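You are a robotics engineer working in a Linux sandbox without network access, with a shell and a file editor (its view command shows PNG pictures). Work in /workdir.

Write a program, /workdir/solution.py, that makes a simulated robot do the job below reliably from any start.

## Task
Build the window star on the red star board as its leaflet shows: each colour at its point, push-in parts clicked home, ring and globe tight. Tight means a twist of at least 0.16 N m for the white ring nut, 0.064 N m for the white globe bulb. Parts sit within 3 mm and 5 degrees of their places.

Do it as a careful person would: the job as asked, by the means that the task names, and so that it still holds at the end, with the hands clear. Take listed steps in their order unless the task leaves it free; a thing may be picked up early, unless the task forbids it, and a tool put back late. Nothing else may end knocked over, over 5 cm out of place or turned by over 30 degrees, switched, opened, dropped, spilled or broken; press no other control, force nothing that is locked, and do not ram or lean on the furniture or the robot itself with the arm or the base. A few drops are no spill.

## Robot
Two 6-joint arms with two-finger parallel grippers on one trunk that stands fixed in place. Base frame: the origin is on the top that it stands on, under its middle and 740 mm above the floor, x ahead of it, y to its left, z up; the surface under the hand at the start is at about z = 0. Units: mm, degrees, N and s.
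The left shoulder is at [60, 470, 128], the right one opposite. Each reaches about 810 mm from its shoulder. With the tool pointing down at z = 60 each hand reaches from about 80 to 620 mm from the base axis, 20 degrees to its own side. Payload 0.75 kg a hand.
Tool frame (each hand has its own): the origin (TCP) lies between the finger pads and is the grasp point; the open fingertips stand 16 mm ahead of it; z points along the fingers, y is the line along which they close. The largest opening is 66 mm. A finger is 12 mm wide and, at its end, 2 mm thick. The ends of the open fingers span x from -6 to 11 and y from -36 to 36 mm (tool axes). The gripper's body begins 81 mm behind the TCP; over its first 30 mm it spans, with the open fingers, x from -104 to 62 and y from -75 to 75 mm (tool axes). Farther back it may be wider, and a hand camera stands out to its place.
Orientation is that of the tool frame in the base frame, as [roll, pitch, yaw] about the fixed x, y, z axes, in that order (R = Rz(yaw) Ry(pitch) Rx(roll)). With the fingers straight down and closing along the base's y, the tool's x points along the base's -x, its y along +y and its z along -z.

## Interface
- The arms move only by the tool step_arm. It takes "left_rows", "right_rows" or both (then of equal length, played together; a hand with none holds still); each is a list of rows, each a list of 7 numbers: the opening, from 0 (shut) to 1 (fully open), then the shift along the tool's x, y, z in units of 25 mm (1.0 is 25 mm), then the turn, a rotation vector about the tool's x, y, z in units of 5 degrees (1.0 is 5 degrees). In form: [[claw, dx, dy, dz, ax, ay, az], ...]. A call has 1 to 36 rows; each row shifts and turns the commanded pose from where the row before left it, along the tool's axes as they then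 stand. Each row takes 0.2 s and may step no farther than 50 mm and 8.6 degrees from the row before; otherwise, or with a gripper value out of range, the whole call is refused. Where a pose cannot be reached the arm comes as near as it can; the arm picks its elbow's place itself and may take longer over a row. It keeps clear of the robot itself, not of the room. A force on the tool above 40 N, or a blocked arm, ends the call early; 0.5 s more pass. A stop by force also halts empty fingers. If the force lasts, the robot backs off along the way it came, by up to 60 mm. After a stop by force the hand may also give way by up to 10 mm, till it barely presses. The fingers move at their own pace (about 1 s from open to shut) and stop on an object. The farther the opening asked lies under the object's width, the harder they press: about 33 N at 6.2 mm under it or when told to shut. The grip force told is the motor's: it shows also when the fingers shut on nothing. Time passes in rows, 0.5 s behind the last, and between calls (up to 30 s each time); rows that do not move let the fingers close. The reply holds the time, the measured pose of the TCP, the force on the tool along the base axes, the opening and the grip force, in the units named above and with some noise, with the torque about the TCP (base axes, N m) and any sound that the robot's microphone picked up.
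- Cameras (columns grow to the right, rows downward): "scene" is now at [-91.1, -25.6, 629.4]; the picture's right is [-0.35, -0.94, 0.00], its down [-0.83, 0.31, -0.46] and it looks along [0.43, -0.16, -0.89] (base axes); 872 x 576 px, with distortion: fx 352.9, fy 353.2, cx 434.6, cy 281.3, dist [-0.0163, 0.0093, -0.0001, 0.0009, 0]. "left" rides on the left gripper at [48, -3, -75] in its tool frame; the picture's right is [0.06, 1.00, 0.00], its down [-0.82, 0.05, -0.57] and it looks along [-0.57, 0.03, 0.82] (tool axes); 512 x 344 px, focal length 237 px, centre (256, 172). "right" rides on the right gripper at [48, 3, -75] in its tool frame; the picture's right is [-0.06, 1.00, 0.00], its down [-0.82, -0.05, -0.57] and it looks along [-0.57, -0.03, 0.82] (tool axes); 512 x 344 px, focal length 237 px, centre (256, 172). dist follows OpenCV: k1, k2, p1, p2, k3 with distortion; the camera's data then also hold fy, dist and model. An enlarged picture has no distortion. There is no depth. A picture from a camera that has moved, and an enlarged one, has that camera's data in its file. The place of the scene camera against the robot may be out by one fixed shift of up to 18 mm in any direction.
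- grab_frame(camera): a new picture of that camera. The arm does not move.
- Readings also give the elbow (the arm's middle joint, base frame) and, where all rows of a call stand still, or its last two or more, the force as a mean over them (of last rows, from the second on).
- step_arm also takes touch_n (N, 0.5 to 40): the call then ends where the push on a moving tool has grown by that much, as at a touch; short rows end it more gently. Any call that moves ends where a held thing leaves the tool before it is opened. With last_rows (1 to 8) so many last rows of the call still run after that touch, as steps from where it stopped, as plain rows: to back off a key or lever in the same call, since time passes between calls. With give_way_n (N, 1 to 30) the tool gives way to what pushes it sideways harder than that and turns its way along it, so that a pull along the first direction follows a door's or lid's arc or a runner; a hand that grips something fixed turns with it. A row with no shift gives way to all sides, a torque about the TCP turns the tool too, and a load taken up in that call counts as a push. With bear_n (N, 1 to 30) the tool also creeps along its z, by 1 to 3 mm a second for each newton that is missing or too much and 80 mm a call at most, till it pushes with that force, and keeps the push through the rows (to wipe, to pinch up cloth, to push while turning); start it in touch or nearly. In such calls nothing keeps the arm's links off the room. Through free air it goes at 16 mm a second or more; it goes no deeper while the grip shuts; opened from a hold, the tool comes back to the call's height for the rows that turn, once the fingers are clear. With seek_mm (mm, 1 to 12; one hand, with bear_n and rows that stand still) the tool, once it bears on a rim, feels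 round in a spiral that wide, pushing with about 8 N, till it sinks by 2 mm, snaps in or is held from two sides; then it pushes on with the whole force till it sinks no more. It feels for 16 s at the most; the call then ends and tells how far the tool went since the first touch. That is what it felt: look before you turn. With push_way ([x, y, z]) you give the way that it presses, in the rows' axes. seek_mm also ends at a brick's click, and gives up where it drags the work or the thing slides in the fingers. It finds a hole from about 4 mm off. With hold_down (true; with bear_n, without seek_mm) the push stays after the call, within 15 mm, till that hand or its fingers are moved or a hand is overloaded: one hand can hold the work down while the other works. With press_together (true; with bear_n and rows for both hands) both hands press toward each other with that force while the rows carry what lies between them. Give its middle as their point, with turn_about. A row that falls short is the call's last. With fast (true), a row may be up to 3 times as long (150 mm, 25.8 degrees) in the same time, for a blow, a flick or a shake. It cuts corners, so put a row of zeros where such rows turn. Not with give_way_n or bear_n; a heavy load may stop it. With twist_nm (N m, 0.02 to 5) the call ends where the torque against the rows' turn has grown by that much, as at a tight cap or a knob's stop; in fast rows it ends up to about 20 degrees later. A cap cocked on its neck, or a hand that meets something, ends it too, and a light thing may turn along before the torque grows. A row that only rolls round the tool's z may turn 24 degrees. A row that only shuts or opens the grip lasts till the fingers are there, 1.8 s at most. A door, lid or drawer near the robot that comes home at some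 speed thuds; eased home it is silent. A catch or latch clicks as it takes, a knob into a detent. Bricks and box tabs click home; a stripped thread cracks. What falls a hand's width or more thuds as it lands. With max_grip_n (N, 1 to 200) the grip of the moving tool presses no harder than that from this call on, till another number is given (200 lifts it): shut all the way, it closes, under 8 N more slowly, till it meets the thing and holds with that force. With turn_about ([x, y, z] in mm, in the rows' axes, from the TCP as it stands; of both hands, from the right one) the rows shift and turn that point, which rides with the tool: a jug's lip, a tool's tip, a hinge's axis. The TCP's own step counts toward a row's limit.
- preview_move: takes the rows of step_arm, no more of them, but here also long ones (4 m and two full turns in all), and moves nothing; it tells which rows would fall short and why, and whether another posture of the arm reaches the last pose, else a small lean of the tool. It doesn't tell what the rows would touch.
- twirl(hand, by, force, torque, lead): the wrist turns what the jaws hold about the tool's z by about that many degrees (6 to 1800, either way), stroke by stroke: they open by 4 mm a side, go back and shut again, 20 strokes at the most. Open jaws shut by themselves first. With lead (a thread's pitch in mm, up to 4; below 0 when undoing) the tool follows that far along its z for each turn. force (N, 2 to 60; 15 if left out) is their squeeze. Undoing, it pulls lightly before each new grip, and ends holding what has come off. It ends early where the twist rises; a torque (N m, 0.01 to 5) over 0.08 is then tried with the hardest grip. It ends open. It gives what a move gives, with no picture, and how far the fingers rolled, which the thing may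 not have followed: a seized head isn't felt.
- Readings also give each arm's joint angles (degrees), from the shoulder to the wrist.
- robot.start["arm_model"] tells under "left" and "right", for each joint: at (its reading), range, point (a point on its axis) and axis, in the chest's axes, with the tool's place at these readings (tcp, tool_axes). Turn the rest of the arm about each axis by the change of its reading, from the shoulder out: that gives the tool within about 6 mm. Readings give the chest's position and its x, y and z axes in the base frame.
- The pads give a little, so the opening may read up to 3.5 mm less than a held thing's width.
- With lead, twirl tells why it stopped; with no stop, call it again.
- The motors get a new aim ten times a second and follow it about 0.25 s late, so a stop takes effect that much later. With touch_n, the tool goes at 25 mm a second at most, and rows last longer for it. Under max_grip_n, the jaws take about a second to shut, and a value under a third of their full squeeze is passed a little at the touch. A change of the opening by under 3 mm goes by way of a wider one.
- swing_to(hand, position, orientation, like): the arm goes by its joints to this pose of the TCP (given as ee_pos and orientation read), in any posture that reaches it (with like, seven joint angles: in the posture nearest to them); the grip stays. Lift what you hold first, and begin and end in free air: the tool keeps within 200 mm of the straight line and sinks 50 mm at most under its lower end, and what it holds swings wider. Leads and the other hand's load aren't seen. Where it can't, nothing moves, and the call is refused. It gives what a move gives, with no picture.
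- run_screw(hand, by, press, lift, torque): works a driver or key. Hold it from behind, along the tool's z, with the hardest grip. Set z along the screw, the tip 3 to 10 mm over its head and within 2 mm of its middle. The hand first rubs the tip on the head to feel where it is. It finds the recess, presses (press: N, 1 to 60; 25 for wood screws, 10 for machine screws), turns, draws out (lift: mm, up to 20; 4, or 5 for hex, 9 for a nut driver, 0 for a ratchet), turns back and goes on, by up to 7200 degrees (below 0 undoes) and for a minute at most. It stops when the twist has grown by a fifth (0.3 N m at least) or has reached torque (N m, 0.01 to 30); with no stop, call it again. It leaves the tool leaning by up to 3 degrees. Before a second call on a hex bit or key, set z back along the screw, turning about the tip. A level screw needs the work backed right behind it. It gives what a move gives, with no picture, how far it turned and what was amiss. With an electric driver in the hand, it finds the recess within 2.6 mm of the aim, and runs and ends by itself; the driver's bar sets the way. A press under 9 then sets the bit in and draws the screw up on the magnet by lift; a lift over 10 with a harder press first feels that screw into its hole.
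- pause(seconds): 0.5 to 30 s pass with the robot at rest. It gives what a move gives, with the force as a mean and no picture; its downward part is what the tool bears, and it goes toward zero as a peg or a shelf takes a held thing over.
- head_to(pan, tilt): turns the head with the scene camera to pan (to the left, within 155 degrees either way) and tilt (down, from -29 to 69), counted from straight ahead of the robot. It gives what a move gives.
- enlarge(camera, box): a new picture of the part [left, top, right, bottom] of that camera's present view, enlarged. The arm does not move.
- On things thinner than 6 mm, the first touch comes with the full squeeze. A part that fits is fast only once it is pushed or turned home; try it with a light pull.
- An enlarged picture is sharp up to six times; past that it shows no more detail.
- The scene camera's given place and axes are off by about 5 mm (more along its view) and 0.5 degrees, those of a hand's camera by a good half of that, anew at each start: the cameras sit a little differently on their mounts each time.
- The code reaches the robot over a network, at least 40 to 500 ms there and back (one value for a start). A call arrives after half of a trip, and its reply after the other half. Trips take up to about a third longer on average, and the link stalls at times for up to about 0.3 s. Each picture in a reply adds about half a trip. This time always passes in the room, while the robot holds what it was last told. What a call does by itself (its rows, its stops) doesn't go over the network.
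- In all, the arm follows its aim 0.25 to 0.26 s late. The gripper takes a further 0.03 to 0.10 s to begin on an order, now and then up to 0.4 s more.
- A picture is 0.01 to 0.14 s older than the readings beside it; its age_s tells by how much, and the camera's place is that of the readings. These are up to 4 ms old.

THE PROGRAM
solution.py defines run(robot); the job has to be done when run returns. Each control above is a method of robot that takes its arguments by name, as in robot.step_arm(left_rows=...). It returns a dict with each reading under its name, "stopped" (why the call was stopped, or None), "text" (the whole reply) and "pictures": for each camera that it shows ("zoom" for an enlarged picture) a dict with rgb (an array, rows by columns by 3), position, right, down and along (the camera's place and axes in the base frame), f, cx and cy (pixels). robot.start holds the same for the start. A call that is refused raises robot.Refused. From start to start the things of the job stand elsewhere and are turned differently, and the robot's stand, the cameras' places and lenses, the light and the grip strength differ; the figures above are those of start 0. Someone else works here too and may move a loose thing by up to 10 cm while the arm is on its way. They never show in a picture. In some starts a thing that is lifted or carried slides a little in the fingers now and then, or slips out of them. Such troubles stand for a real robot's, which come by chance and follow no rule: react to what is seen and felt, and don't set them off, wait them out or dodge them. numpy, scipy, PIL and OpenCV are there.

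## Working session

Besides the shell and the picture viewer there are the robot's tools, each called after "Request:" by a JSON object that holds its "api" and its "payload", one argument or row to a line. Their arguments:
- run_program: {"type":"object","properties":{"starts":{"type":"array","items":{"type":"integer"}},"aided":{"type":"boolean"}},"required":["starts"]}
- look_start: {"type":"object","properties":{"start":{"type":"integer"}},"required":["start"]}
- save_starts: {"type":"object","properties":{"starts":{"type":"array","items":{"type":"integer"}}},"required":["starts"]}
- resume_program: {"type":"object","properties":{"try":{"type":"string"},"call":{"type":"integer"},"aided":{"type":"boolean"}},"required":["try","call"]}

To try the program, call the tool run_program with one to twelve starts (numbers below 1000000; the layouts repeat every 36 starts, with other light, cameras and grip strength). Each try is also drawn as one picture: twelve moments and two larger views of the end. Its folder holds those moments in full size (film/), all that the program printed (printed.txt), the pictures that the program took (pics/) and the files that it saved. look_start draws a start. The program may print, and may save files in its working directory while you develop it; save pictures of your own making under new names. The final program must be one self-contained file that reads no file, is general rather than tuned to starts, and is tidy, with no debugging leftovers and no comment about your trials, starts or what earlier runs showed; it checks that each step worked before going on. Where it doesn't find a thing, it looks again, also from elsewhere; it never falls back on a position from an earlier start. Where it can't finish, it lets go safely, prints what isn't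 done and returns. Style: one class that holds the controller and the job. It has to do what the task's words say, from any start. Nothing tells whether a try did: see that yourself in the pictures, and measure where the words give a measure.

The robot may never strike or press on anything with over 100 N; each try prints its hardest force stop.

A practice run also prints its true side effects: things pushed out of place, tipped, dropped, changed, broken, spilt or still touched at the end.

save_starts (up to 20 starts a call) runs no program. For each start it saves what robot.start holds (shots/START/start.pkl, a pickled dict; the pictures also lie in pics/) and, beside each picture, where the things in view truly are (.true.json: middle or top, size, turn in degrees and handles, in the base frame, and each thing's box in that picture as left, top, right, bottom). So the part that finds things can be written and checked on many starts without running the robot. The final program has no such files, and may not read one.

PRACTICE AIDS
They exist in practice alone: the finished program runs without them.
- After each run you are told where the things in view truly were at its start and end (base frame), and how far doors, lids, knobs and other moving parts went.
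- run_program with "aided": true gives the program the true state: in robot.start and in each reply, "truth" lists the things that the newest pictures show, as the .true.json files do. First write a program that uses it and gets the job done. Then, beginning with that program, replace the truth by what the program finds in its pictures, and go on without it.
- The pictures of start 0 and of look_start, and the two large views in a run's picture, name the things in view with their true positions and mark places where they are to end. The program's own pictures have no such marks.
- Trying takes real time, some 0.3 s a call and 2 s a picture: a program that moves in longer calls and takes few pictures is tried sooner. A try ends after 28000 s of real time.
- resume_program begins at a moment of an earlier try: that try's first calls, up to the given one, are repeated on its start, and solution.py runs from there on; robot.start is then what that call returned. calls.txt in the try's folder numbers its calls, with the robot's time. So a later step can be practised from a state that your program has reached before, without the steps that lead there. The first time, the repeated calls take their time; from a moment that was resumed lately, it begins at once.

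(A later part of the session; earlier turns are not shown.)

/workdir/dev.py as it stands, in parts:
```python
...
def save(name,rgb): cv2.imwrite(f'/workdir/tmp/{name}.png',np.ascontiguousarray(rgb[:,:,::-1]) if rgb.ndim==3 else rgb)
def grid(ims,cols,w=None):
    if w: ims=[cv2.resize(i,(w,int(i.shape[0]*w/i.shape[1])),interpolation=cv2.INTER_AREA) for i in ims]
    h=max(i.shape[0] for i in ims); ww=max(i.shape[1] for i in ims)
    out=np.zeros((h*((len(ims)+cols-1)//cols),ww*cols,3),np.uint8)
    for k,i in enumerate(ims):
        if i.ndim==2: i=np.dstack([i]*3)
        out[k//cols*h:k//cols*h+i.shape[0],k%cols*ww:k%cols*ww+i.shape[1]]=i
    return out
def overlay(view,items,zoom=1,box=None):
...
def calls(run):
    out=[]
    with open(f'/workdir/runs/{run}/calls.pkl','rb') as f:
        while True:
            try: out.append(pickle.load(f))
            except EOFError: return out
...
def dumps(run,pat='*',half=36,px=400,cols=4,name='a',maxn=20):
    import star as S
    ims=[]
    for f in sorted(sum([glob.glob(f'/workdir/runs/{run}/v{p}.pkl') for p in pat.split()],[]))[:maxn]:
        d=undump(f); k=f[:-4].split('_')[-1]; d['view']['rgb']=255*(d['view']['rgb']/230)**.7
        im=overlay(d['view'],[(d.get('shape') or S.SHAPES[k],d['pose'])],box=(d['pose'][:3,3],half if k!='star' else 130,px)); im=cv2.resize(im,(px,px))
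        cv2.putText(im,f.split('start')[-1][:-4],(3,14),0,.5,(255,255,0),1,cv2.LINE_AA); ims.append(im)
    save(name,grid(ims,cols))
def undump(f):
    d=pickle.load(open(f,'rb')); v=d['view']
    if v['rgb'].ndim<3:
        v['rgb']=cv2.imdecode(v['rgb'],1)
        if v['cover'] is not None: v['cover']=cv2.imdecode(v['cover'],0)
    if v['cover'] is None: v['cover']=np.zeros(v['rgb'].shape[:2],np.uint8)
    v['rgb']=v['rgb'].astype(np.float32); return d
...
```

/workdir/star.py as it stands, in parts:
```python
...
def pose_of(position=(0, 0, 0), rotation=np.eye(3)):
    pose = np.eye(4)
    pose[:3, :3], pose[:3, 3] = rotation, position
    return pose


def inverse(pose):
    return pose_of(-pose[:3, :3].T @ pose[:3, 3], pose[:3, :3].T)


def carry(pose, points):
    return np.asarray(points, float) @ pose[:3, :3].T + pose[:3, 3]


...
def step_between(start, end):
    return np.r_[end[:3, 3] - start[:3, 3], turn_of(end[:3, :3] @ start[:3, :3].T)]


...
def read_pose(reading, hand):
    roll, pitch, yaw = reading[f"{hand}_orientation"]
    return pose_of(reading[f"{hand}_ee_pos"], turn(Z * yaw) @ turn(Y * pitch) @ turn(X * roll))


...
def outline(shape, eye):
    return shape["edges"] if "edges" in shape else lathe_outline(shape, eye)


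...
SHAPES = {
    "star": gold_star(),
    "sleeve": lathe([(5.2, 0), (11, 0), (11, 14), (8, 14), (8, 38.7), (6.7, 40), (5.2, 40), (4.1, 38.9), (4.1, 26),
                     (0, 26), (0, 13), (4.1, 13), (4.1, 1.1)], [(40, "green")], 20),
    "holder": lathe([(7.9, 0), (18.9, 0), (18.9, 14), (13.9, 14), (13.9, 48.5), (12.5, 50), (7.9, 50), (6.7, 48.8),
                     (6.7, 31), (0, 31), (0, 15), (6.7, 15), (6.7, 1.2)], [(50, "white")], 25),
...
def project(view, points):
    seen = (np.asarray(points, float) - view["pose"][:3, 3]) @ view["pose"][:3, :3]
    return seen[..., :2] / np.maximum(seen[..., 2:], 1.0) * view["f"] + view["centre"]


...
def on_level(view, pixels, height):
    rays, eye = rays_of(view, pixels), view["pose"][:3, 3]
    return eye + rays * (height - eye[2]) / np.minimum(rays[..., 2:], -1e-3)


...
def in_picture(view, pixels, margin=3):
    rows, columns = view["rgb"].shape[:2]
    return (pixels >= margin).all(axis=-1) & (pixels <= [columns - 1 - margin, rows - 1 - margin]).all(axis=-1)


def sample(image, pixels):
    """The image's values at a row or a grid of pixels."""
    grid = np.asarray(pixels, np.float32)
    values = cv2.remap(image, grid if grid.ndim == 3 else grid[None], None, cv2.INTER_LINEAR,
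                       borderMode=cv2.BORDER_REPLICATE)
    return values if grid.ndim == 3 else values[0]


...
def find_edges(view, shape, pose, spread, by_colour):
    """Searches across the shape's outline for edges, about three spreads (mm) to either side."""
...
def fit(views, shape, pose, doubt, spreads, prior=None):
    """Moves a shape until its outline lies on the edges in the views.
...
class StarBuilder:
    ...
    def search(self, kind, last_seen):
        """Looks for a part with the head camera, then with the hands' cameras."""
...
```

```bash
cd /workdir && for s in 1 2 8; do echo S$s; egrep "stroke|tighten|heard': '[^s]|DONE (nut|globe)" runs/021_start$s/log.txt | sed 's/.*tighten \(.*\) \(.*\)/\2/' | cut -c1-130 | awk '{if (NF==1) printf "%s ",$1; else print}'; done; python -c "
from dev import *
dumps('021_start8','08[2-9]*held* 09*held* 10*held* 0844* 0846*',half=42,px=330,cols=5)"
```

```text
S1
[404 590s] stroke False 304.7 43.3 0.03 [0.02 0.92 1.54] T [373, -85, 63] 0 -74
[423 628s] stroke False 609.34 42.9 0.13 [-0.5  -0.7  -0.17] T [372, -85, 62] 0 -19
[430 644s] stroke False 914.13 42.9 0.11 [-0.19  0.49 -2.35] T [372, -85, 60] 0 37
[443 669s] stroke True 1090.6 42.9 -0.28 [-1.09 -1.09 -3.93] T [372, -85, 59] 0 -134
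0.09 0.23 0.23 0.27 0.25 0.29 0.35 0.2 0.35 0.32 0.38 0.34 0.39 0.37 0.41 0.42 [481 726s] stroke True 1100.67 43.1 -0.2 [ 0.13 -0.4  -2.77] T [373, -85, 59] 0 -146
0.17 0.21 0.23 0.38 0.47 0.48 0.51 0.51 0.53 0.56 0.52 0.54 0.56 [506 768s] STATE DONE nut T [373, -85, 59] 0 -154
[1052 1518s] stroke False 304.34 38.0 0.11 [0.65 1.79 0.78] T [373, -85, 92] 0 96
[1073 1557s] stroke False 608.8 38.4 0.1 [ 0.14  0.99 -2.44] T [373, -85, 89] 0 153
[1093 1592s] stroke True 904.85 38.4 -0.19 [ 0.14  0.89 -1.55] T [373, -85, 87] 0 -137
-0.03 0.21 0.22 0.24 0.29 0.34 [1105 1610s] STATE DONE globe T [373, -85, 87] 0 -140
S2
[372 448s] stroke False 304.92 43.8 0.1 [ 0.23  0.   -1.81] T [374, -85, 63] 0 62
[379 467s] stroke False 609.73 44.1 0.07 [-0.27 -1.19 -1.62] T [373, -85, 62] 0 117
[391 492s] stroke False 914.18 44.2 0.11 [-0.26 -0.41 -0.21] T [373, -85, 60] 0 172
[410 522s] stroke True 1082.7 43.4 -0.23 [-0.58 -0.22  0.17] T [373, -85, 59] 0 1
0.18 0.21 0.24 0.29 0.28 0.28 0.35 0.32 0.31 0.36 0.38 0.39 0.5 0.47 0.52 0.54 [433 555s] STATE DONE nut T [373, -85, 59] 0 -10
[798 1013s] stroke False 304.73 38.7 0.08 [ 0.32 -0.53  0.28] T [373, -85, 92] 0 89
[805 1030s] stroke False 609.26 38.7 0.08 [ 0.31  0.06 -1.54] T [373, -84, 89] 0 144
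[818 1055s] stroke True 900.46 38.6 -0.17 [0.01 0.57 1.95] T [373, -85, 87] 0 -145
0.09 0.25 0.19 0.45 [827 1067s] STATE DONE globe T [373, -85, 87] 0 -146
S8
[337 448s] stroke False 304.73 43.2 0.1 [ 0.09  1.28 -2.28] T [373, -84, 63] 0 -26
[358 485s] stroke False 609.28 43.3 0.11 [ 0.08  2.28 -2.09] T [373, -84, 62] 0 31
[371 511s] stroke False 913.29 44.1 0.12 [-0.32  0.37 -1.89] T [373, -84, 60] 0 88
[392 544s] stroke True 1091.7 44.2 -0.23 [-0.22 -0.43 -2.9 ] T [373, -85, 59] 0 -90
-0.08 0.21 0.27 0.26 0.31 0.25 0.31 0.31 0.35 0.39 0.42 0.45 0.41 0.48 0.48 0.52 [424 591s] stroke True 1093.91 43.6 -0.28 [1.88 0.69 0.32] T [373, -85, 59] 0 -99
0.02 0.2 0.39 0.48 0.5 0.52 0.53 0.61 [441 617s] STATE DONE nut T [373, -85, 59] 0 -103
[841 1116s]   > step_arm {'heard': 'pop'} 
[1083 1470s] stroke False 304.32 38.0 0.11 [0.04 1.72 3.02] T [373, -85, 92] 0 -113
[1095 1496s] stroke False 608.4 38.1 0.13 [-0.28  1.69 -3.5 ] T [373, -85, 90] 0 -57
[1107 1519s] stroke False 912.62 38.7 0.22 [-0.27 -0.5  -1.09] T [373, -85, 87] 0 -1
[1114 1530s] stroke True 919.43 38.0 -0.22 [-1.86 -0.9   0.64] T [373, -85, 88] 0 3
0.0 0.17 0.16 0.25 0.2 0.19 0.23 0.23 0.23 0.24 0.25 0.25 0.37 [1132 1556s] STATE DONE globe T [373, -85, 87] 0 -5
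```

View /workdir/tmp/a.png

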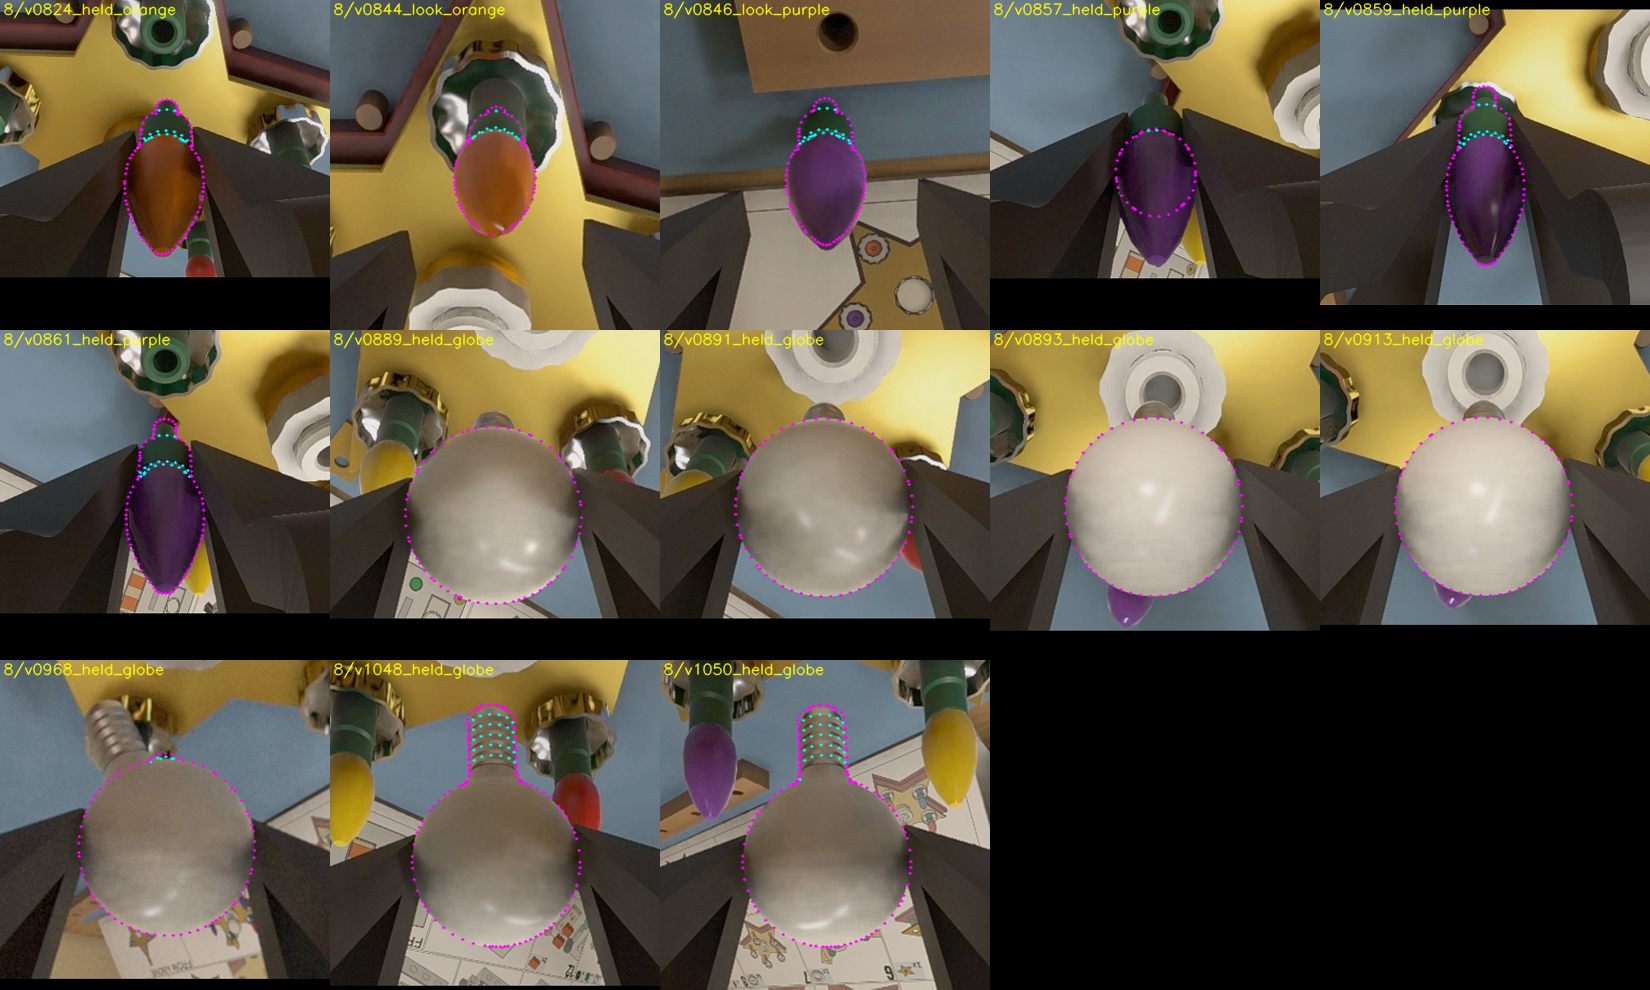

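```bash
cd /workdir && cat > exp/fails.py <<'EOF'
import sys,re
for run in sys.argv[1:]:
    L=open(f'/workdir/runs/{run}/log.txt').read().split('\n'); buf=[]; prev=False
    for l in L:
        if re.search(r'\] (held|mouth|sight)|push',l): buf.append(l)
        if 'PLAN' in l: buf=[]; prev=False
        if 'PRESSED' in l:
            w=l.split(); bad=float(w[5])>=5 and 'snap' not in l or (w[3] not in('star','nut','cup','globe') and 'snap' not in l)
            if bad or prev:
                h=[x for x in buf if 'held' in x][-1]; m=[x for x in buf if 'mouth' in x or 'sight' in x][-1:]; p=[x for x in buf if 'push' in x]
                sq=lambda x:re.sub(r'\s+',' ',x.split('] ',1)[1]).replace('[ ','[')
                print(run[9:],h.split()[0],*w[3:],'|',sq(h)[5:],'|',sq(m[0]) if m else '','|',sq(p[0])[10:] if len(p)>1 else '','..',sq(p[-1])[6:])
            prev=bad; buf=[]
EOF
python exp/fails.py 021_start1 021_start2 021_start8 | grep -v "^8.*globe"; python -c "
from dev import *
import star as S
ims=[]
for r,p in (('021_start1','09*held_globe 10*held_globe *held_red'),('021_start2','*held_holder'),('021_start8','06*held_cup')):
    dumps(r,p,half=42,px=300,cols=6,maxn=6); ims.append(cv2.imread('tmp/a.png')[:,:,::-1])
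save('a',grid(ims,1))"
```

```text
1 [738 red 0 13.35 | [0.77 -1.06 -1.08 0.04 0.61 -0.01] 0.55 err [0.7 -0.3 1.8] tilt 1/1 | mouth [2.29 0.04 0.03] 0.6 50.32 | [-0.28 2.48 13.35] -4.24 T [397, -13, 90] 1 -88 .. 2.0 [-0.71 2.14 13.35] 5.21 T [396, -14, 90] 1 -88
1 [750 red 1 1.31 snap | [-0.23 0.06 0.32 -0.39 0.44 0.1 ] 0.54 err [1.2 -0.4 1.4] tilt 1/0 | mouth [2.32 -0.08 -0.12] 0.59 49.7 | [-0.16 -1.45 12.31] 4.02 T [397, -17, 89] 0 -88 .. 2.0 [-0.91 -0.44 1.31] 13.69 snap T [396, -17, 78] 0 -88
1 [787 blue 0 10.07 | [-0.21 0.74 1.43 -0.27 1.69 0.07] 0.49 err [0.3 0.2 1.4] tilt 3/2 | mouth [1.34 1.29 -0.09] 0.61 44.04 | [-0.41 0.04 11.97] 4.95 T [315, -41, 89] 2 90 .. 0.0 [-0.42 -0.11 10.07] 6.89 T [315, -41, 87] 2 90
1 [800 blue 1 1.84 snap | [0.48 0.03 -1.01 0.31 -2.47 -0.02] 0.44 err [0.2 0.1 1.4] tilt 1/0 | mouth [1.19 1.09 0.02] 0.74 62.18 | [-0.69 0.89 14.16] -5.79 T [315, -40, 91] 1 90 .. 0.0 [-0.46 -0.37 1.84] 7.35 snap T [316, -41, 79] 1 90
1 [906 globe 1 8.04 | [-0.04 -0.16 0.18 0.8 0.4 -0. ] 0.73 err [2.7 0.9 1.3] tilt 1/15 | mouth [0.27 -0.34 0.95] 0.82 69.3 | [0.33 -0.08 9.85] -0.37 T [372, -86, 104] 14 108 .. 2.0 [1.07 0.2 8.04] 7.56 T [372, -86, 102] 14 108
1 [919 globe 2 8.03 | [-0.25 -0.08 0.06 0.41 -1.06 -0.01] 0.76 err [2.1 1.7 1. ] tilt 2/14 | mouth [0.11 -0.47 0.81] 0.81 68.26 | [-0.09 0.65 8.9 ] -6.07 T [371, -85, 103] 16 108 .. 0.0 [0.61 1.4 8.03] 6.47 T [372, -85, 102] 15 108
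1 [935 globe 3 7.69 | [0.06 -0.05 0.04 0.27 0.38 0. ] 0.77 err [2. 1.3 0.9] tilt 1/15 | mouth [0.18 -0.29 0.93] 0.81 67.66 | [2.32 1.58 11.4 ] 3.24 T [372, -85, 106] 15 108 .. 2.0 [2.43 0.95 7.69] 15.22 T [372, -86, 102] 15 108
1 [948 globe 4 8.36 | [0.31 0.11 -0.01 -0.52 1.51 0.01] 0.77 err [2.4 1.2 0.7] tilt 1/14 | mouth [0.2 -0.49 0.78] 0.81 67.78 | [0.85 -1.17 8.86] -1.01 T [373, -88, 103] 14 108 .. 0.0 [1.13 -1.1 8.36] 7.67 T [373, -88, 103] 14 108
1 [959 globe 5 7.6 | [-1.52 0.09 -0.11 -0.3 -9.01 -0. ] 0.79 err [3. 2.1 1.2] tilt 8/15 | mouth [0.24 -0.3 0.85] 0.83 69.74 | [1.04 -1.46 11.27] -0.42 T [371, -87, 106] 23 109 .. 0.0 [0.54 -0.19 7.6 ] 6.99 T [370, -86, 102] 22 109
2 [62 holder 0 7.2 | [0.32 -0.61 0.22 0.11 0.08 -0. ] 0.69 err [0.2 -0.3 1.2] tilt 1/2 | sight [-0.22 -0.22 -0.54 -0.02 0.2 -0.04] 0.87 66.1 | [-0.7 -0.79 13.9 ] 0.02 T [373, -85, 60] 0 -149 .. 2.0 [-0.01 0.27 7.2 ] 5.91 T [373, -84, 54] 1 -149
2 [78 holder 1 14.49 | [-0.01 -0.01 -0.08 -0.03 0.65 0. ] 0.68 err [-0.1 -0.4 0.8] tilt 1/1 | sight [-2.14 0.47 0.76 -0.29 -0.01 0.41] 0.34 25.99 | [0.11 -0.16 16.8 ] 2.96 T [374, -84, 64] 0 -149 .. 2.0 [0.33 -0.64 14.49] 5.59 T [374, -85, 61] 0 -149
2 [91 holder 2 14.09 | [-0.01 -0. 0.01 0.01 0.12 -0. ] 0.68 err [-0.5 -0.7 1.6] tilt 0/1 | sight [-1.99 0.22 1.53 0.04 -0.21 0.33] 0.33 25.38 | [-0.19 -0.52 14.58] -2.02 T [373, -85, 61] 0 -149 .. 2.0 [0.27 -0.21 14.09] 5.5 T [374, -85, 61] 0 -149
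2 [103 holder 3 13.88 | [-0. 0.01 0.01 0. 0.03 -0. ] 0.68 err [-0.3 -0.9 1.1] tilt 1/1 | sight [-2.62 -0.78 2.04 -0.34 -0.27 0.3 ] 0.33 25.23 | [-0.21 0.49 16.67] 0.08 T [374, -83, 63] 0 -149 .. 2.0 [-0.34 -0.29 13.88] 7.21 T [374, -84, 61] 0 -149
2 [116 holder 4 1.37 snap | [-0. -0. 0.01 0.02 0. -0. ] 0.69 err [-0.2 -0.2 1. ] tilt 1/1 | sight [-1.49 0.33 1.49 -0.26 -0.12 0.14] 0.33 25.3 | [0.69 -0.92 14.56] 1.35 T [373, -85, 61] 0 -149 .. 10 [0.37 -0.27 1.37] 15.58 snap T [372, -85, 48] 0 -149
8 [592 cup 0 20.78 | [1.3 0.44 -1.11 2.05 -1.56 1.04] 0.66 err [0.2 0.6 1.3] tilt 3/4 | mouth [-1.11 -1.65 0.03] 0.31 16.01 | [0.04 -0.57 23.16] -1.14 T [395, -153, 70] 1 -35 .. 2.0 [-0.21 -0.81 20.78] 7.78 T [395, -154, 68] 1 -36
8 [611 cup 1 21.04 | [0.06 -0.02 -0.02 0.14 -0.12 0.07] 0.67 err [0.6 0.5 1. ] tilt 4/4 | mouth [-1.5 -1.51 0.02] 0.46 12.93 | [-0.09 -0.87 21.74] 0.71 T [395, -154, 69] 0 -36 .. 2.0 [0.04 -0.66 21.04] 9.07 T [395, -153, 68] 0 -36
8 [622 cup 2 20.84 | [-0.02 -0.02 0.04 -0.09 0.06 -0.04] 0.67 err [0.2 -0.5 0.9] tilt 4/4 | mouth [-1.46 -1.56 0.03] 0.53 7.91 | [0.12 -0.16 21.04] 1.53 T [396, -154, 68] 0 -36 .. 0.0 [0.14 -0.26 20.84] 11.23 T [396, -154, 68] 1 -36
8 [632 cup 3 22.17 | [0.04 0.03 -0. -0.07 0. -0.04] 0.67 err [0.5 -0.2 0.9] tilt 3/4 | mouth [-1.5 -1.41 0.01] 0.48 12.48 | [-0.02 0.46 23.36] 3.93 T [396, -152, 70] 1 -36 .. 0.0 [-0.14 0.02 22.17] 8.51 T [396, -152, 69] 0 -36
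8 [643 cup 4 1.22 | [-0.06 -0.03 0.08 -0.08 0.08 -0.04] 0.66 err [0.5 0.4 0.8] tilt 3/4 | mouth [-1.51 -1.53 0.01] 0.45 12.06 | [-0.29 0.62 21.04] 0.35 T [394, -153, 68] 1 -35 .. 0.0 [0.44 -0.07 1.22] 7.93 T [395, -153, 48] 0 -36
8 [674 yellow 0 12.38 | [0.6 0.26 -0.29 -0.54 1.56 0.15] 0.52 err [-0.2 0.6 0.8] tilt 2/1 | mouth [0.63 -0.63 -0.07] 0.56 47.07 | [1.21 0.86 12.38] 6.43 T [447, -85, 90] 3 -29 .. 0.0 [1.14 0.9 12.38] 7.51 T [447, -85, 90] 3 -29
8 [692 yellow 1 12.1 | [0.14 0. -0.39 0.34 -0.77 -0.02] 0.54 err [0.6 -0.5 0.7] tilt 1/2 | mouth [0.8 -0.77 -0.1 ] 0.59 49.31 | [-0.51 0.65 12.21] -0.19 T [446, -85, 89] 1 -29 .. 0.0 [-0.27 0.89 12.1 ] 7.73 T [446, -84, 89] 1 -29
8 [711 yellow 2 1.55 snap | [-0.01 0. -0.01 0.16 0.22 -0.01] 0.54 err [0.1 0.5 1.3] tilt 0/2 | mouth [0.49 -0.45 -0.11] 0.59 49.86 | [0.71 -0.01 13.7 ] 0.07 T [447, -86, 91] 2 -29 .. 0.0 [-1.08 -0.65 1.55] -1.6 snap T [445, -86, 78] 1 -28
```

View /workdir/tmp/a.png

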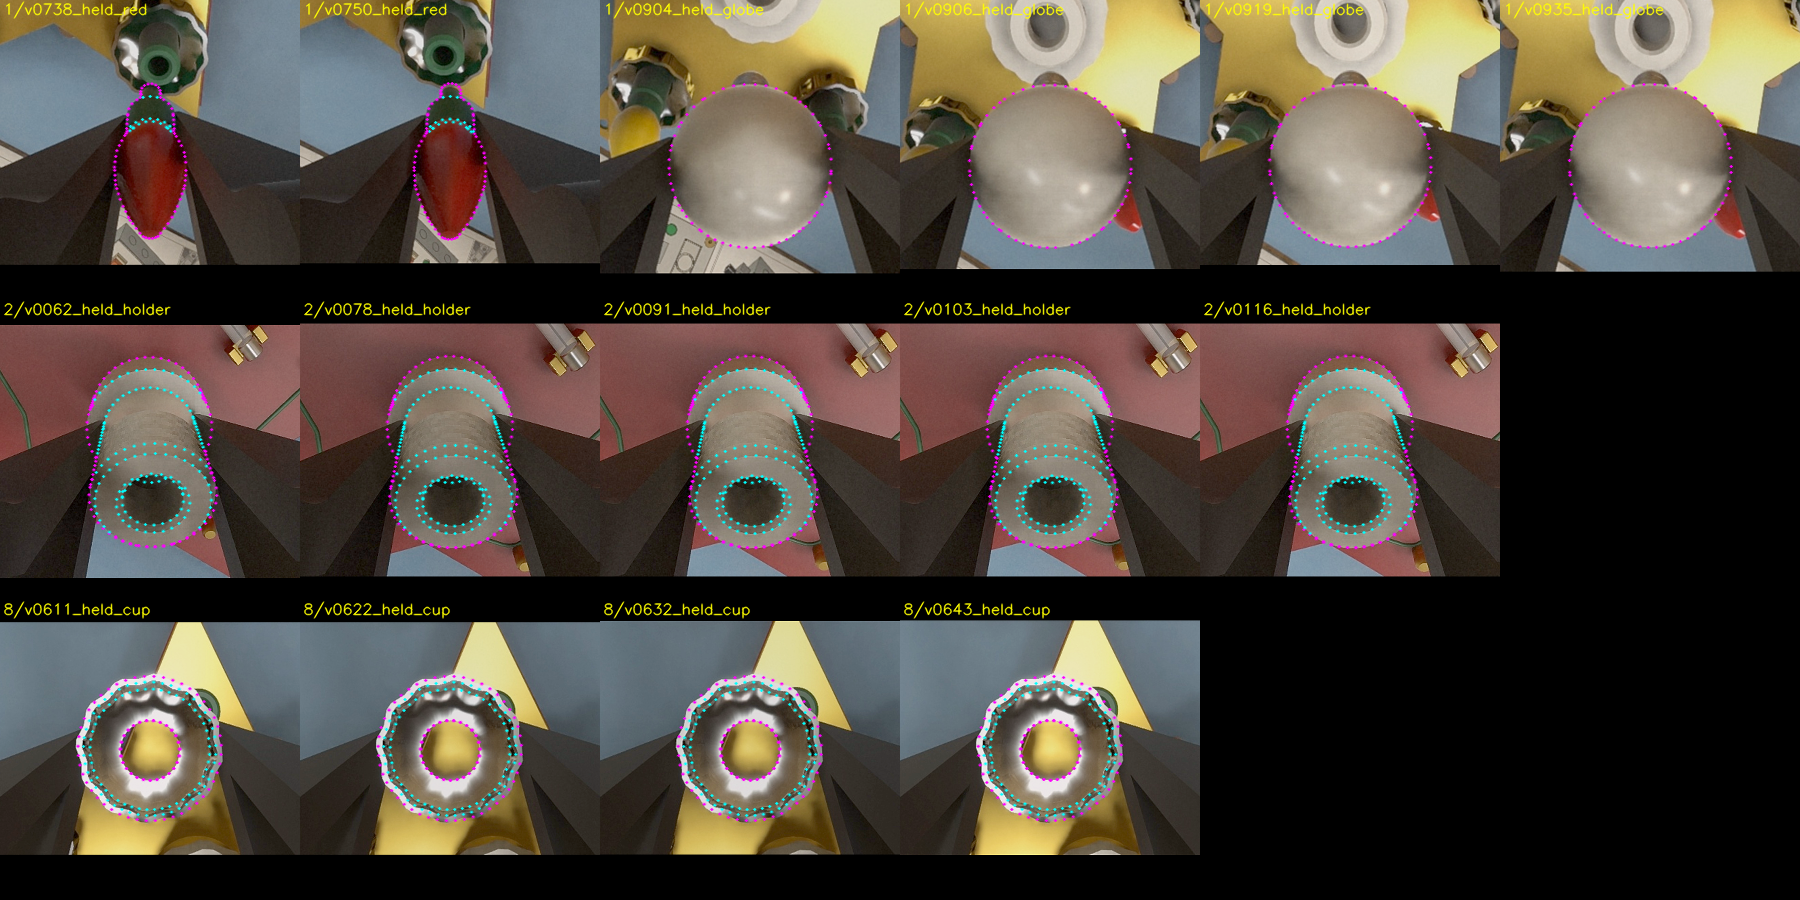

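```bash
cd /workdir && cat > tmp/t.py <<'EOF'
import sys; sys.path[:0]=['/workdir']
from dev import *
import star as S
for s in (8,1,2):
    C=calls(f'021_start{s}')
    for i,(n,k,r,m) in enumerate(C):
        if r.get('heard')=='snap':
            h='right'; a=np.array(r[h+'_ee_pos']); o=S.read_pose(r,h)
            print(s,i+1,np.array(r[h+'_wrist_force']),'ease',S.step_between(o,S.read_pose(C[i+1][2],h)).round(1),np.array(C[i+1][2][h+'_wrist_force']),C[i+1][2].get('heard') or '','open',(C[i+2][2][h+'_ee_pos']-a).round(1),'slack',m[h][1].round(1))
    print([r['right_moment'][2] for n,k,r,m in C if n=='pause'])
    if s==8: print(C[840][2]['text'][-600:])
    if s==1: break
EOF
python tmp/t.py
```

```text
8 56 [-1.7 -2.2 11.6] ease [ 0.   0.   0.   0.  -0.1 -0. ] [1.2 1.7 0.1]  open [ 0.7  1.3 -1.2] slack [ 0.2 -1.1 -0.1  0.  -0.8  0.3]
8 95 [-4.5 -3.  12.6] ease [ 0.   0.   0.1 -0.2  0.1 -0. ] [-4.6 -3.7 -1.4]  open [-0.1  0.   0.2] slack [ 0.2 -1.1 -0.1  0.2 -0.5  0.2]
8 125 [ 1.8  2.7 10.5] ease [-0.6 -0.6  0.  -0.2  0.1 -0. ] [ 1.5  1.1 -0.2]  open [-1.  -1.1  0. ] slack [ 0.2 -1.1 -0.4  0.3 -0.2 -0.2]
8 153 [-0.2  0.8  4.5] ease [-0.1 -0.2 -0.3  0.   0.   0. ] [-2.1 -3.  -2.2]  open [-0.9 -0.4 -0.6] slack [ 0.4 -1.3 -0.2  0.3 -0.7  0.1]
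8 183 [-0.2  2.2  5.2] ease [0. 0. 0. 0. 0. 0.] [3.2 5.8 1.5]  open [0.2 1.1 0.2] slack [ 0.2 -1.2 -0.2  0.1 -0.7  0.5]
8 213 [2.1 3.  8.6] ease [-0.3 -0.5  0.  -0.1 -0.   0. ] [-1.  -2.7 -2.2]  open [-0.3 -0.5  0.1] slack [ 0.4 -0.9 -0.5  0.2 -0.1 -0. ]
8 243 [-1.3 -1.9  5.2] ease [ 0.2  0.1 -0.8 -0.1  0.1  0. ] [2.3 2.6 1.7]  open [ 1.1  1.2 -0.7] slack [ 0.2 -1.1 -0.3  0.4 -0.6 -0.2]
8 726 [4.5 4.9 2.2] ease [-0.2 -0.1 -0.4  0.1 -0.1 -0. ] [ 0.6  1.  -1.6]  open [ 0.  -0.3 -0.3] slack [ 0.6 -0.6  0.1 -0.4 -0.2 -0. ]
8 769 [-0.1  0.4  9.9] ease [-0.2 -0.2  0.3 -0.   0.1  0. ] [-5.1 -7.4 -4. ]  open [ 0.2 -0.2  0.6] slack [ 0.4 -0.5  0.1 -0.3 -0.3 -0.1]
8 807 [-0.2 -1.2  5. ] ease [-0.2 -0.1 -0.5  0.   0.   0.1] [ 2.3  4.1 -0.7]  open [ 0.   0.1 -0.4] slack [ 0.  -0.6  0.3  0.1 -0.6 -0.4]
8 840 [-2.6 -4.  23.4] ease [-0.2  0.2  0.9 -0.2  0.1 -0. ] [-2.9 -3.1 -1.3] pop open [0.1 1.5 1.5] slack [ 0.2 -0.5 -0.2 -0.3  0.   0.1]
8 872 [-2.4 -2.1  6.4] ease [ 0.   0.   0.  -0.1 -0.  -0.1] [ 0.7  1.2 -3.1]  open [0.1 0.  0.1] slack [ 0.1 -0.7  0.1 -0.6 -0.1  0.2]
[0.42, 0.4, 0.46, 0.36, 0.39, 0.42, 0.44, 0.5, 0.28]
1
left_joint angles: [2.8, -28.7, 0.0, 96.4, 1.8, 110.4, 2.0]
left_elbow: [-31.9, 473.9, 420.0]
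right_ee_pos: [316.2, -121.8, 79.6]
right_orientation: [-178.6, 9.3, -129.6]
right_wrist_force: [-2.9, -3.1, -1.3]
right_moment: [0.06, -0.09, -0.02]
right_gripper_width: 14.3
right_finger_force: 18.9
right_joint angles: [54.6, 13.8, 0.0, 101.5, -2.5, 55.6, 5.5]
right_elbow: [134.9, -365.0, 405.1]
right joints allow a turn about the tool's z of: [170.0, -180.0]
chest position: [-0.1, -0.1, 128.3]
chest axes: [[1.0, 0.0, 0.0], [0.0, 1.0, 0.0], [0.0, 0.0, 1.0]]
head pan, tilt: [-15.1, 52.0]
heard: pop
1 104 [ 0.1 -0.2  9.9] ease [ 0.   0.   0.   0.  -0.   0.1] [-0.1 -0.8 -0.4]  open [-0.4 -0.7  0.2] slack [ 0.3 -1.  -0.4  0.2 -0.1 -0.2]
1 137 [ 0.2 -2.1 11.1] ease [0. 0. 0. 0. 0. 0.] [-1.5 -4.2 -1.2]  open [-0.2  0.1  0. ] slack [ 0.3 -1.3  0.3  0.2 -0.7  0.5]
1 171 [2.7 2.1 5. ] ease [ 0.1  0.3 -0.5  0.1 -0.1 -0.1] [-0.9 -0.3 -0.4]  open [ 3.7 -3.8 -0.6] slack [ 0.2 -1.2  0.3 -0.1 -0.7  0.5]
1 210 [ 0.4 -0.6 12.5] ease [-0.1  0.1  0.2  0.   0.1  0. ] [-3.6 -4.7 -1.8]  open [0.7 0.1 0.4] slack [ 0.2 -1.2 -0.1  0.2 -0.7  0.3]
1 239 [ 2.6  3.9 10.5] ease [ 0.   0.   0.   0.1  0.  -0.1] [-0.8  1.   1.3]  open [ 0.6  0.4 -0.3] slack [-0.  -1.1  0.3  0.3 -0.8  0.2]
1 278 [ 0.  -0.7  5.9] ease [ 0.   0.  -0.1  0.1 -0.1  0.1] [0.9 1.8 1.4]  open [ 1.2 -0.1  0.2] slack [ 0.4 -1.3  0.4 -0.  -1.   0.5]
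1 307 [ 0.1 -0.2  2.7] ease [ 0.  -0.1 -0.4  0.   0.1 -0. ] [ 0.1  0.9 -2. ]  open [ 0.1 -0.2 -0.2] slack [ 0.2 -1.4  0.3  0.2 -0.5  0.1]
1 719 [1.  1.3 7.8] ease [ 0.   0.   0.   0.1  0.  -0.1] [ 1.6  1.3 -0.2]  open [0.4 0.  0. ] slack [ 0.2 -0.5  0.4  0.1 -0.5  0.2]
1 768 [ 0.5  0.4 11.7] ease [-0.1 -0.2  0.4 -0.2  0.2 -0.1] [-5.8 -9.4 -3.3]  open [0.5 0.5 1. ] slack [ 0.1 -0.4 -0.2  0.2 -0.1  0.4]
1 812 [-1.1 -0.8  9. ] ease [-0.4 -0.5 -0.4 -0.1  0.3 -0.1] [-2.8 -4.5 -3.9]  open [-0.1 -0.5  1.2] slack [ 0.4 -0.  -0.2  0.4 -0.2  0.1]
1 859 [-2.9 -1.9 31.4] ease [-0.2 -0.2 -0.2 -0.   0.1  0. ] [-1.2 -1.5  1.7]  open [ 0.7  0.4 -0.3] slack [ 0.6  0.1  0.  -0.1 -0.6  0.1]
1 887 [ 0.2 -2.2  7.4] ease [-0.3 -0.1  0.  -0.1  0.1  0. ] [ 0.2 -1.2 -2.9]  open [-0.2 -0.2  0.1] slack [ 1.1 -0.2 -0.1 -0.4 -0.2  0.9]
[0.38, 0.36, 0.34, 0.41, 0.42, 0.39, 0.38, 0.5, 0.26, 0.35]
```

```bash
cd /workdir
cat > exp/resid.py <<'EOF'
import sys; sys.path[:0]=['/workdir']
from dev import *
import star as S, collections
def resid(v,sh,pose):
    P,T,N,C=S.outline(sh,S.carry(S.inverse(pose),v['pose'][:3,3])); W=S.carry(pose,P); px=S.project(v,W)
    k=S.in_picture(v,px)&(S.sample(v['cover'],px)==0); e=S.find_edges(v,sh,pose,.45,False)
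    w=e['quality']/(1+.5*(e['places']/e['width'])**2); b=w.argmax(1); i=np.arange(len(b))
    return [(round(p[2]-sh['low']),round(np.hypot(*p[:2]),1),c=='inner',r) for p,c,r,q in zip(P[k],C[k],e['places'][i,b]/e['scale'],w[i,b]) if q>.3]
if __name__=='__main__':
  ims=[]
  for kinds in (S.BULB_COLOURS,('sleeve',),('holder',),('globe',)):
    R=collections.defaultdict(list); seen=set()
    for f in sorted(glob.glob('/workdir/runs/021_start[128]/v*_look_*.pkl')):
        k=f[:-4].split('_')[-1]
        if k not in kinds: continue
        d=undump(f); p=d['prior']
        if p[2,2]<.9999 or np.linalg.norm((p-d['board'])[:2,3])<100: continue
        v=d['view']; p=S.pose_of(S.on_level(v,S.project(v,d['pose'][:3,3]),p[2,3]))
        r=S.fit([v],S.SHAPES[k],p,[3,3,.01,.01,.01,1],[1,.5,.35])
        for h,rad,inner,x in resid(v,S.SHAPES[k],r['pose']): R[(h,rad,inner)].append(x)
        if kinds is S.BULB_COLOURS and len(ims)<4: v['rgb']=255*(v['rgb']/200)**.6; ims.append(overlay(v,[(S.SHAPES[k],r['pose'])],box=(p[:3,3],26,480)))
    print(kinds[0],' '.join(f"{h}/{rad}{'i'*int(i)}:{np.median(x):+.2f}" for (h,rad,i),x in sorted(R.items()) if len(x)>5))
  save('a',grid(ims,4))
EOF
python exp/resid.py
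```

```text
yellow 0/3.3:-0.47 1/3.3:+0.19 12/7.0:+0.10 12/7.0i:-0.02 13/7.0:+0.19 15/7.0:+0.26 17/7.0:+0.40 22/6.0i:+0.64 22/7.0i:-0.01 23/6.6i:+0.42 25/7.6i:+0.39 26/8.2:+0.19 26/8.2i:+0.41 27/8.5:+0.02 29/9.0:+0.08 30/9.3:-0.03 31/9.3:-0.02 33/9.4:-0.08 34/9.4:-0.14 35/9.3:-0.13 36/9.1:-0.12 38/8.9:-0.10 39/8.8:-0.11 40/8.5:-0.04 42/8.0:-0.00 43/7.5:-0.07 44/7.2:-0.07 45/6.8:+0.09 46/6.1:+0.13 48/5.3:+0.07 49/4.9:-0.07 50/4.4:+0.06 51/3.4:+0.15 53/2.0:+0.45 53/2.5:+0.29
sleeve 0/11.0:+0.07 1/11.0:-0.07 3/11.0:-0.11 5/11.0:-0.20 7/11.0:-0.10 9/11.0:-0.03 11/11.0:+0.03 13/11.0:+0.08 14/8.0i:+0.07 14/11.0:+0.08 14/11.0i:+0.11 15/8.0i:+0.06 17/8.0i:+0.08 19/8.0i:+0.03 21/8.0i:+0.07 23/8.0i:+0.06 25/8.0:+0.00 25/8.0i:+0.06 26/4.1i:-0.10 27/8.0:-0.05 27/8.0i:+0.02 29/8.0:+0.02 29/8.0i:+0.04 31/8.0:+0.01 31/8.0i:-0.06 34/8.0:+0.01 34/8.0i:+0.02 36/4.1i:+0.23 36/8.0:+0.04 38/4.1i:+0.12 38/8.0:+0.05 39/4.1i:+0.06 39/8.0:+0.08 39/8.0i:+0.03 40/5.2i:+0.03 40/6.7:+0.42 40/6.7i:+0.04
holder 0/18.9:+0.09 1/18.9:+0.05 3/18.9:+0.11 5/18.9:+0.13 7/18.9:+0.17 9/18.9:+0.19 11/18.9:+0.19 13/18.9:+0.20 14/13.9i:+0.02 14/18.9:+0.28 14/18.9i:+0.05 15/13.9i:+0.15 17/13.9i:+0.12 19/13.9i:-0.14 21/13.9i:-0.12 33/13.9i:-0.01 37/13.9i:+0.12 48/13.9:+0.03 48/13.9i:+0.34 49/6.7i:+0.03 50/7.9i:+0.01 50/12.5i:+0.20
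globe 2/6.0:-0.21 4/6.0i:+0.07 7/6.0i:-0.08 32/18.5:+0.02 34/18.9:+0.09 35/19.3:+0.04 36/19.6:+0.05 37/19.8:+0.05 40/20.0:+0.11 43/19.8:+0.16 45/19.3:+0.17 46/18.9:+0.23 48/18.5:+0.29 49/17.9:+0.38 50/17.3:+0.25 51/16.6:+0.34 52/15.9:+0.36 54/14.1:+0.30
```

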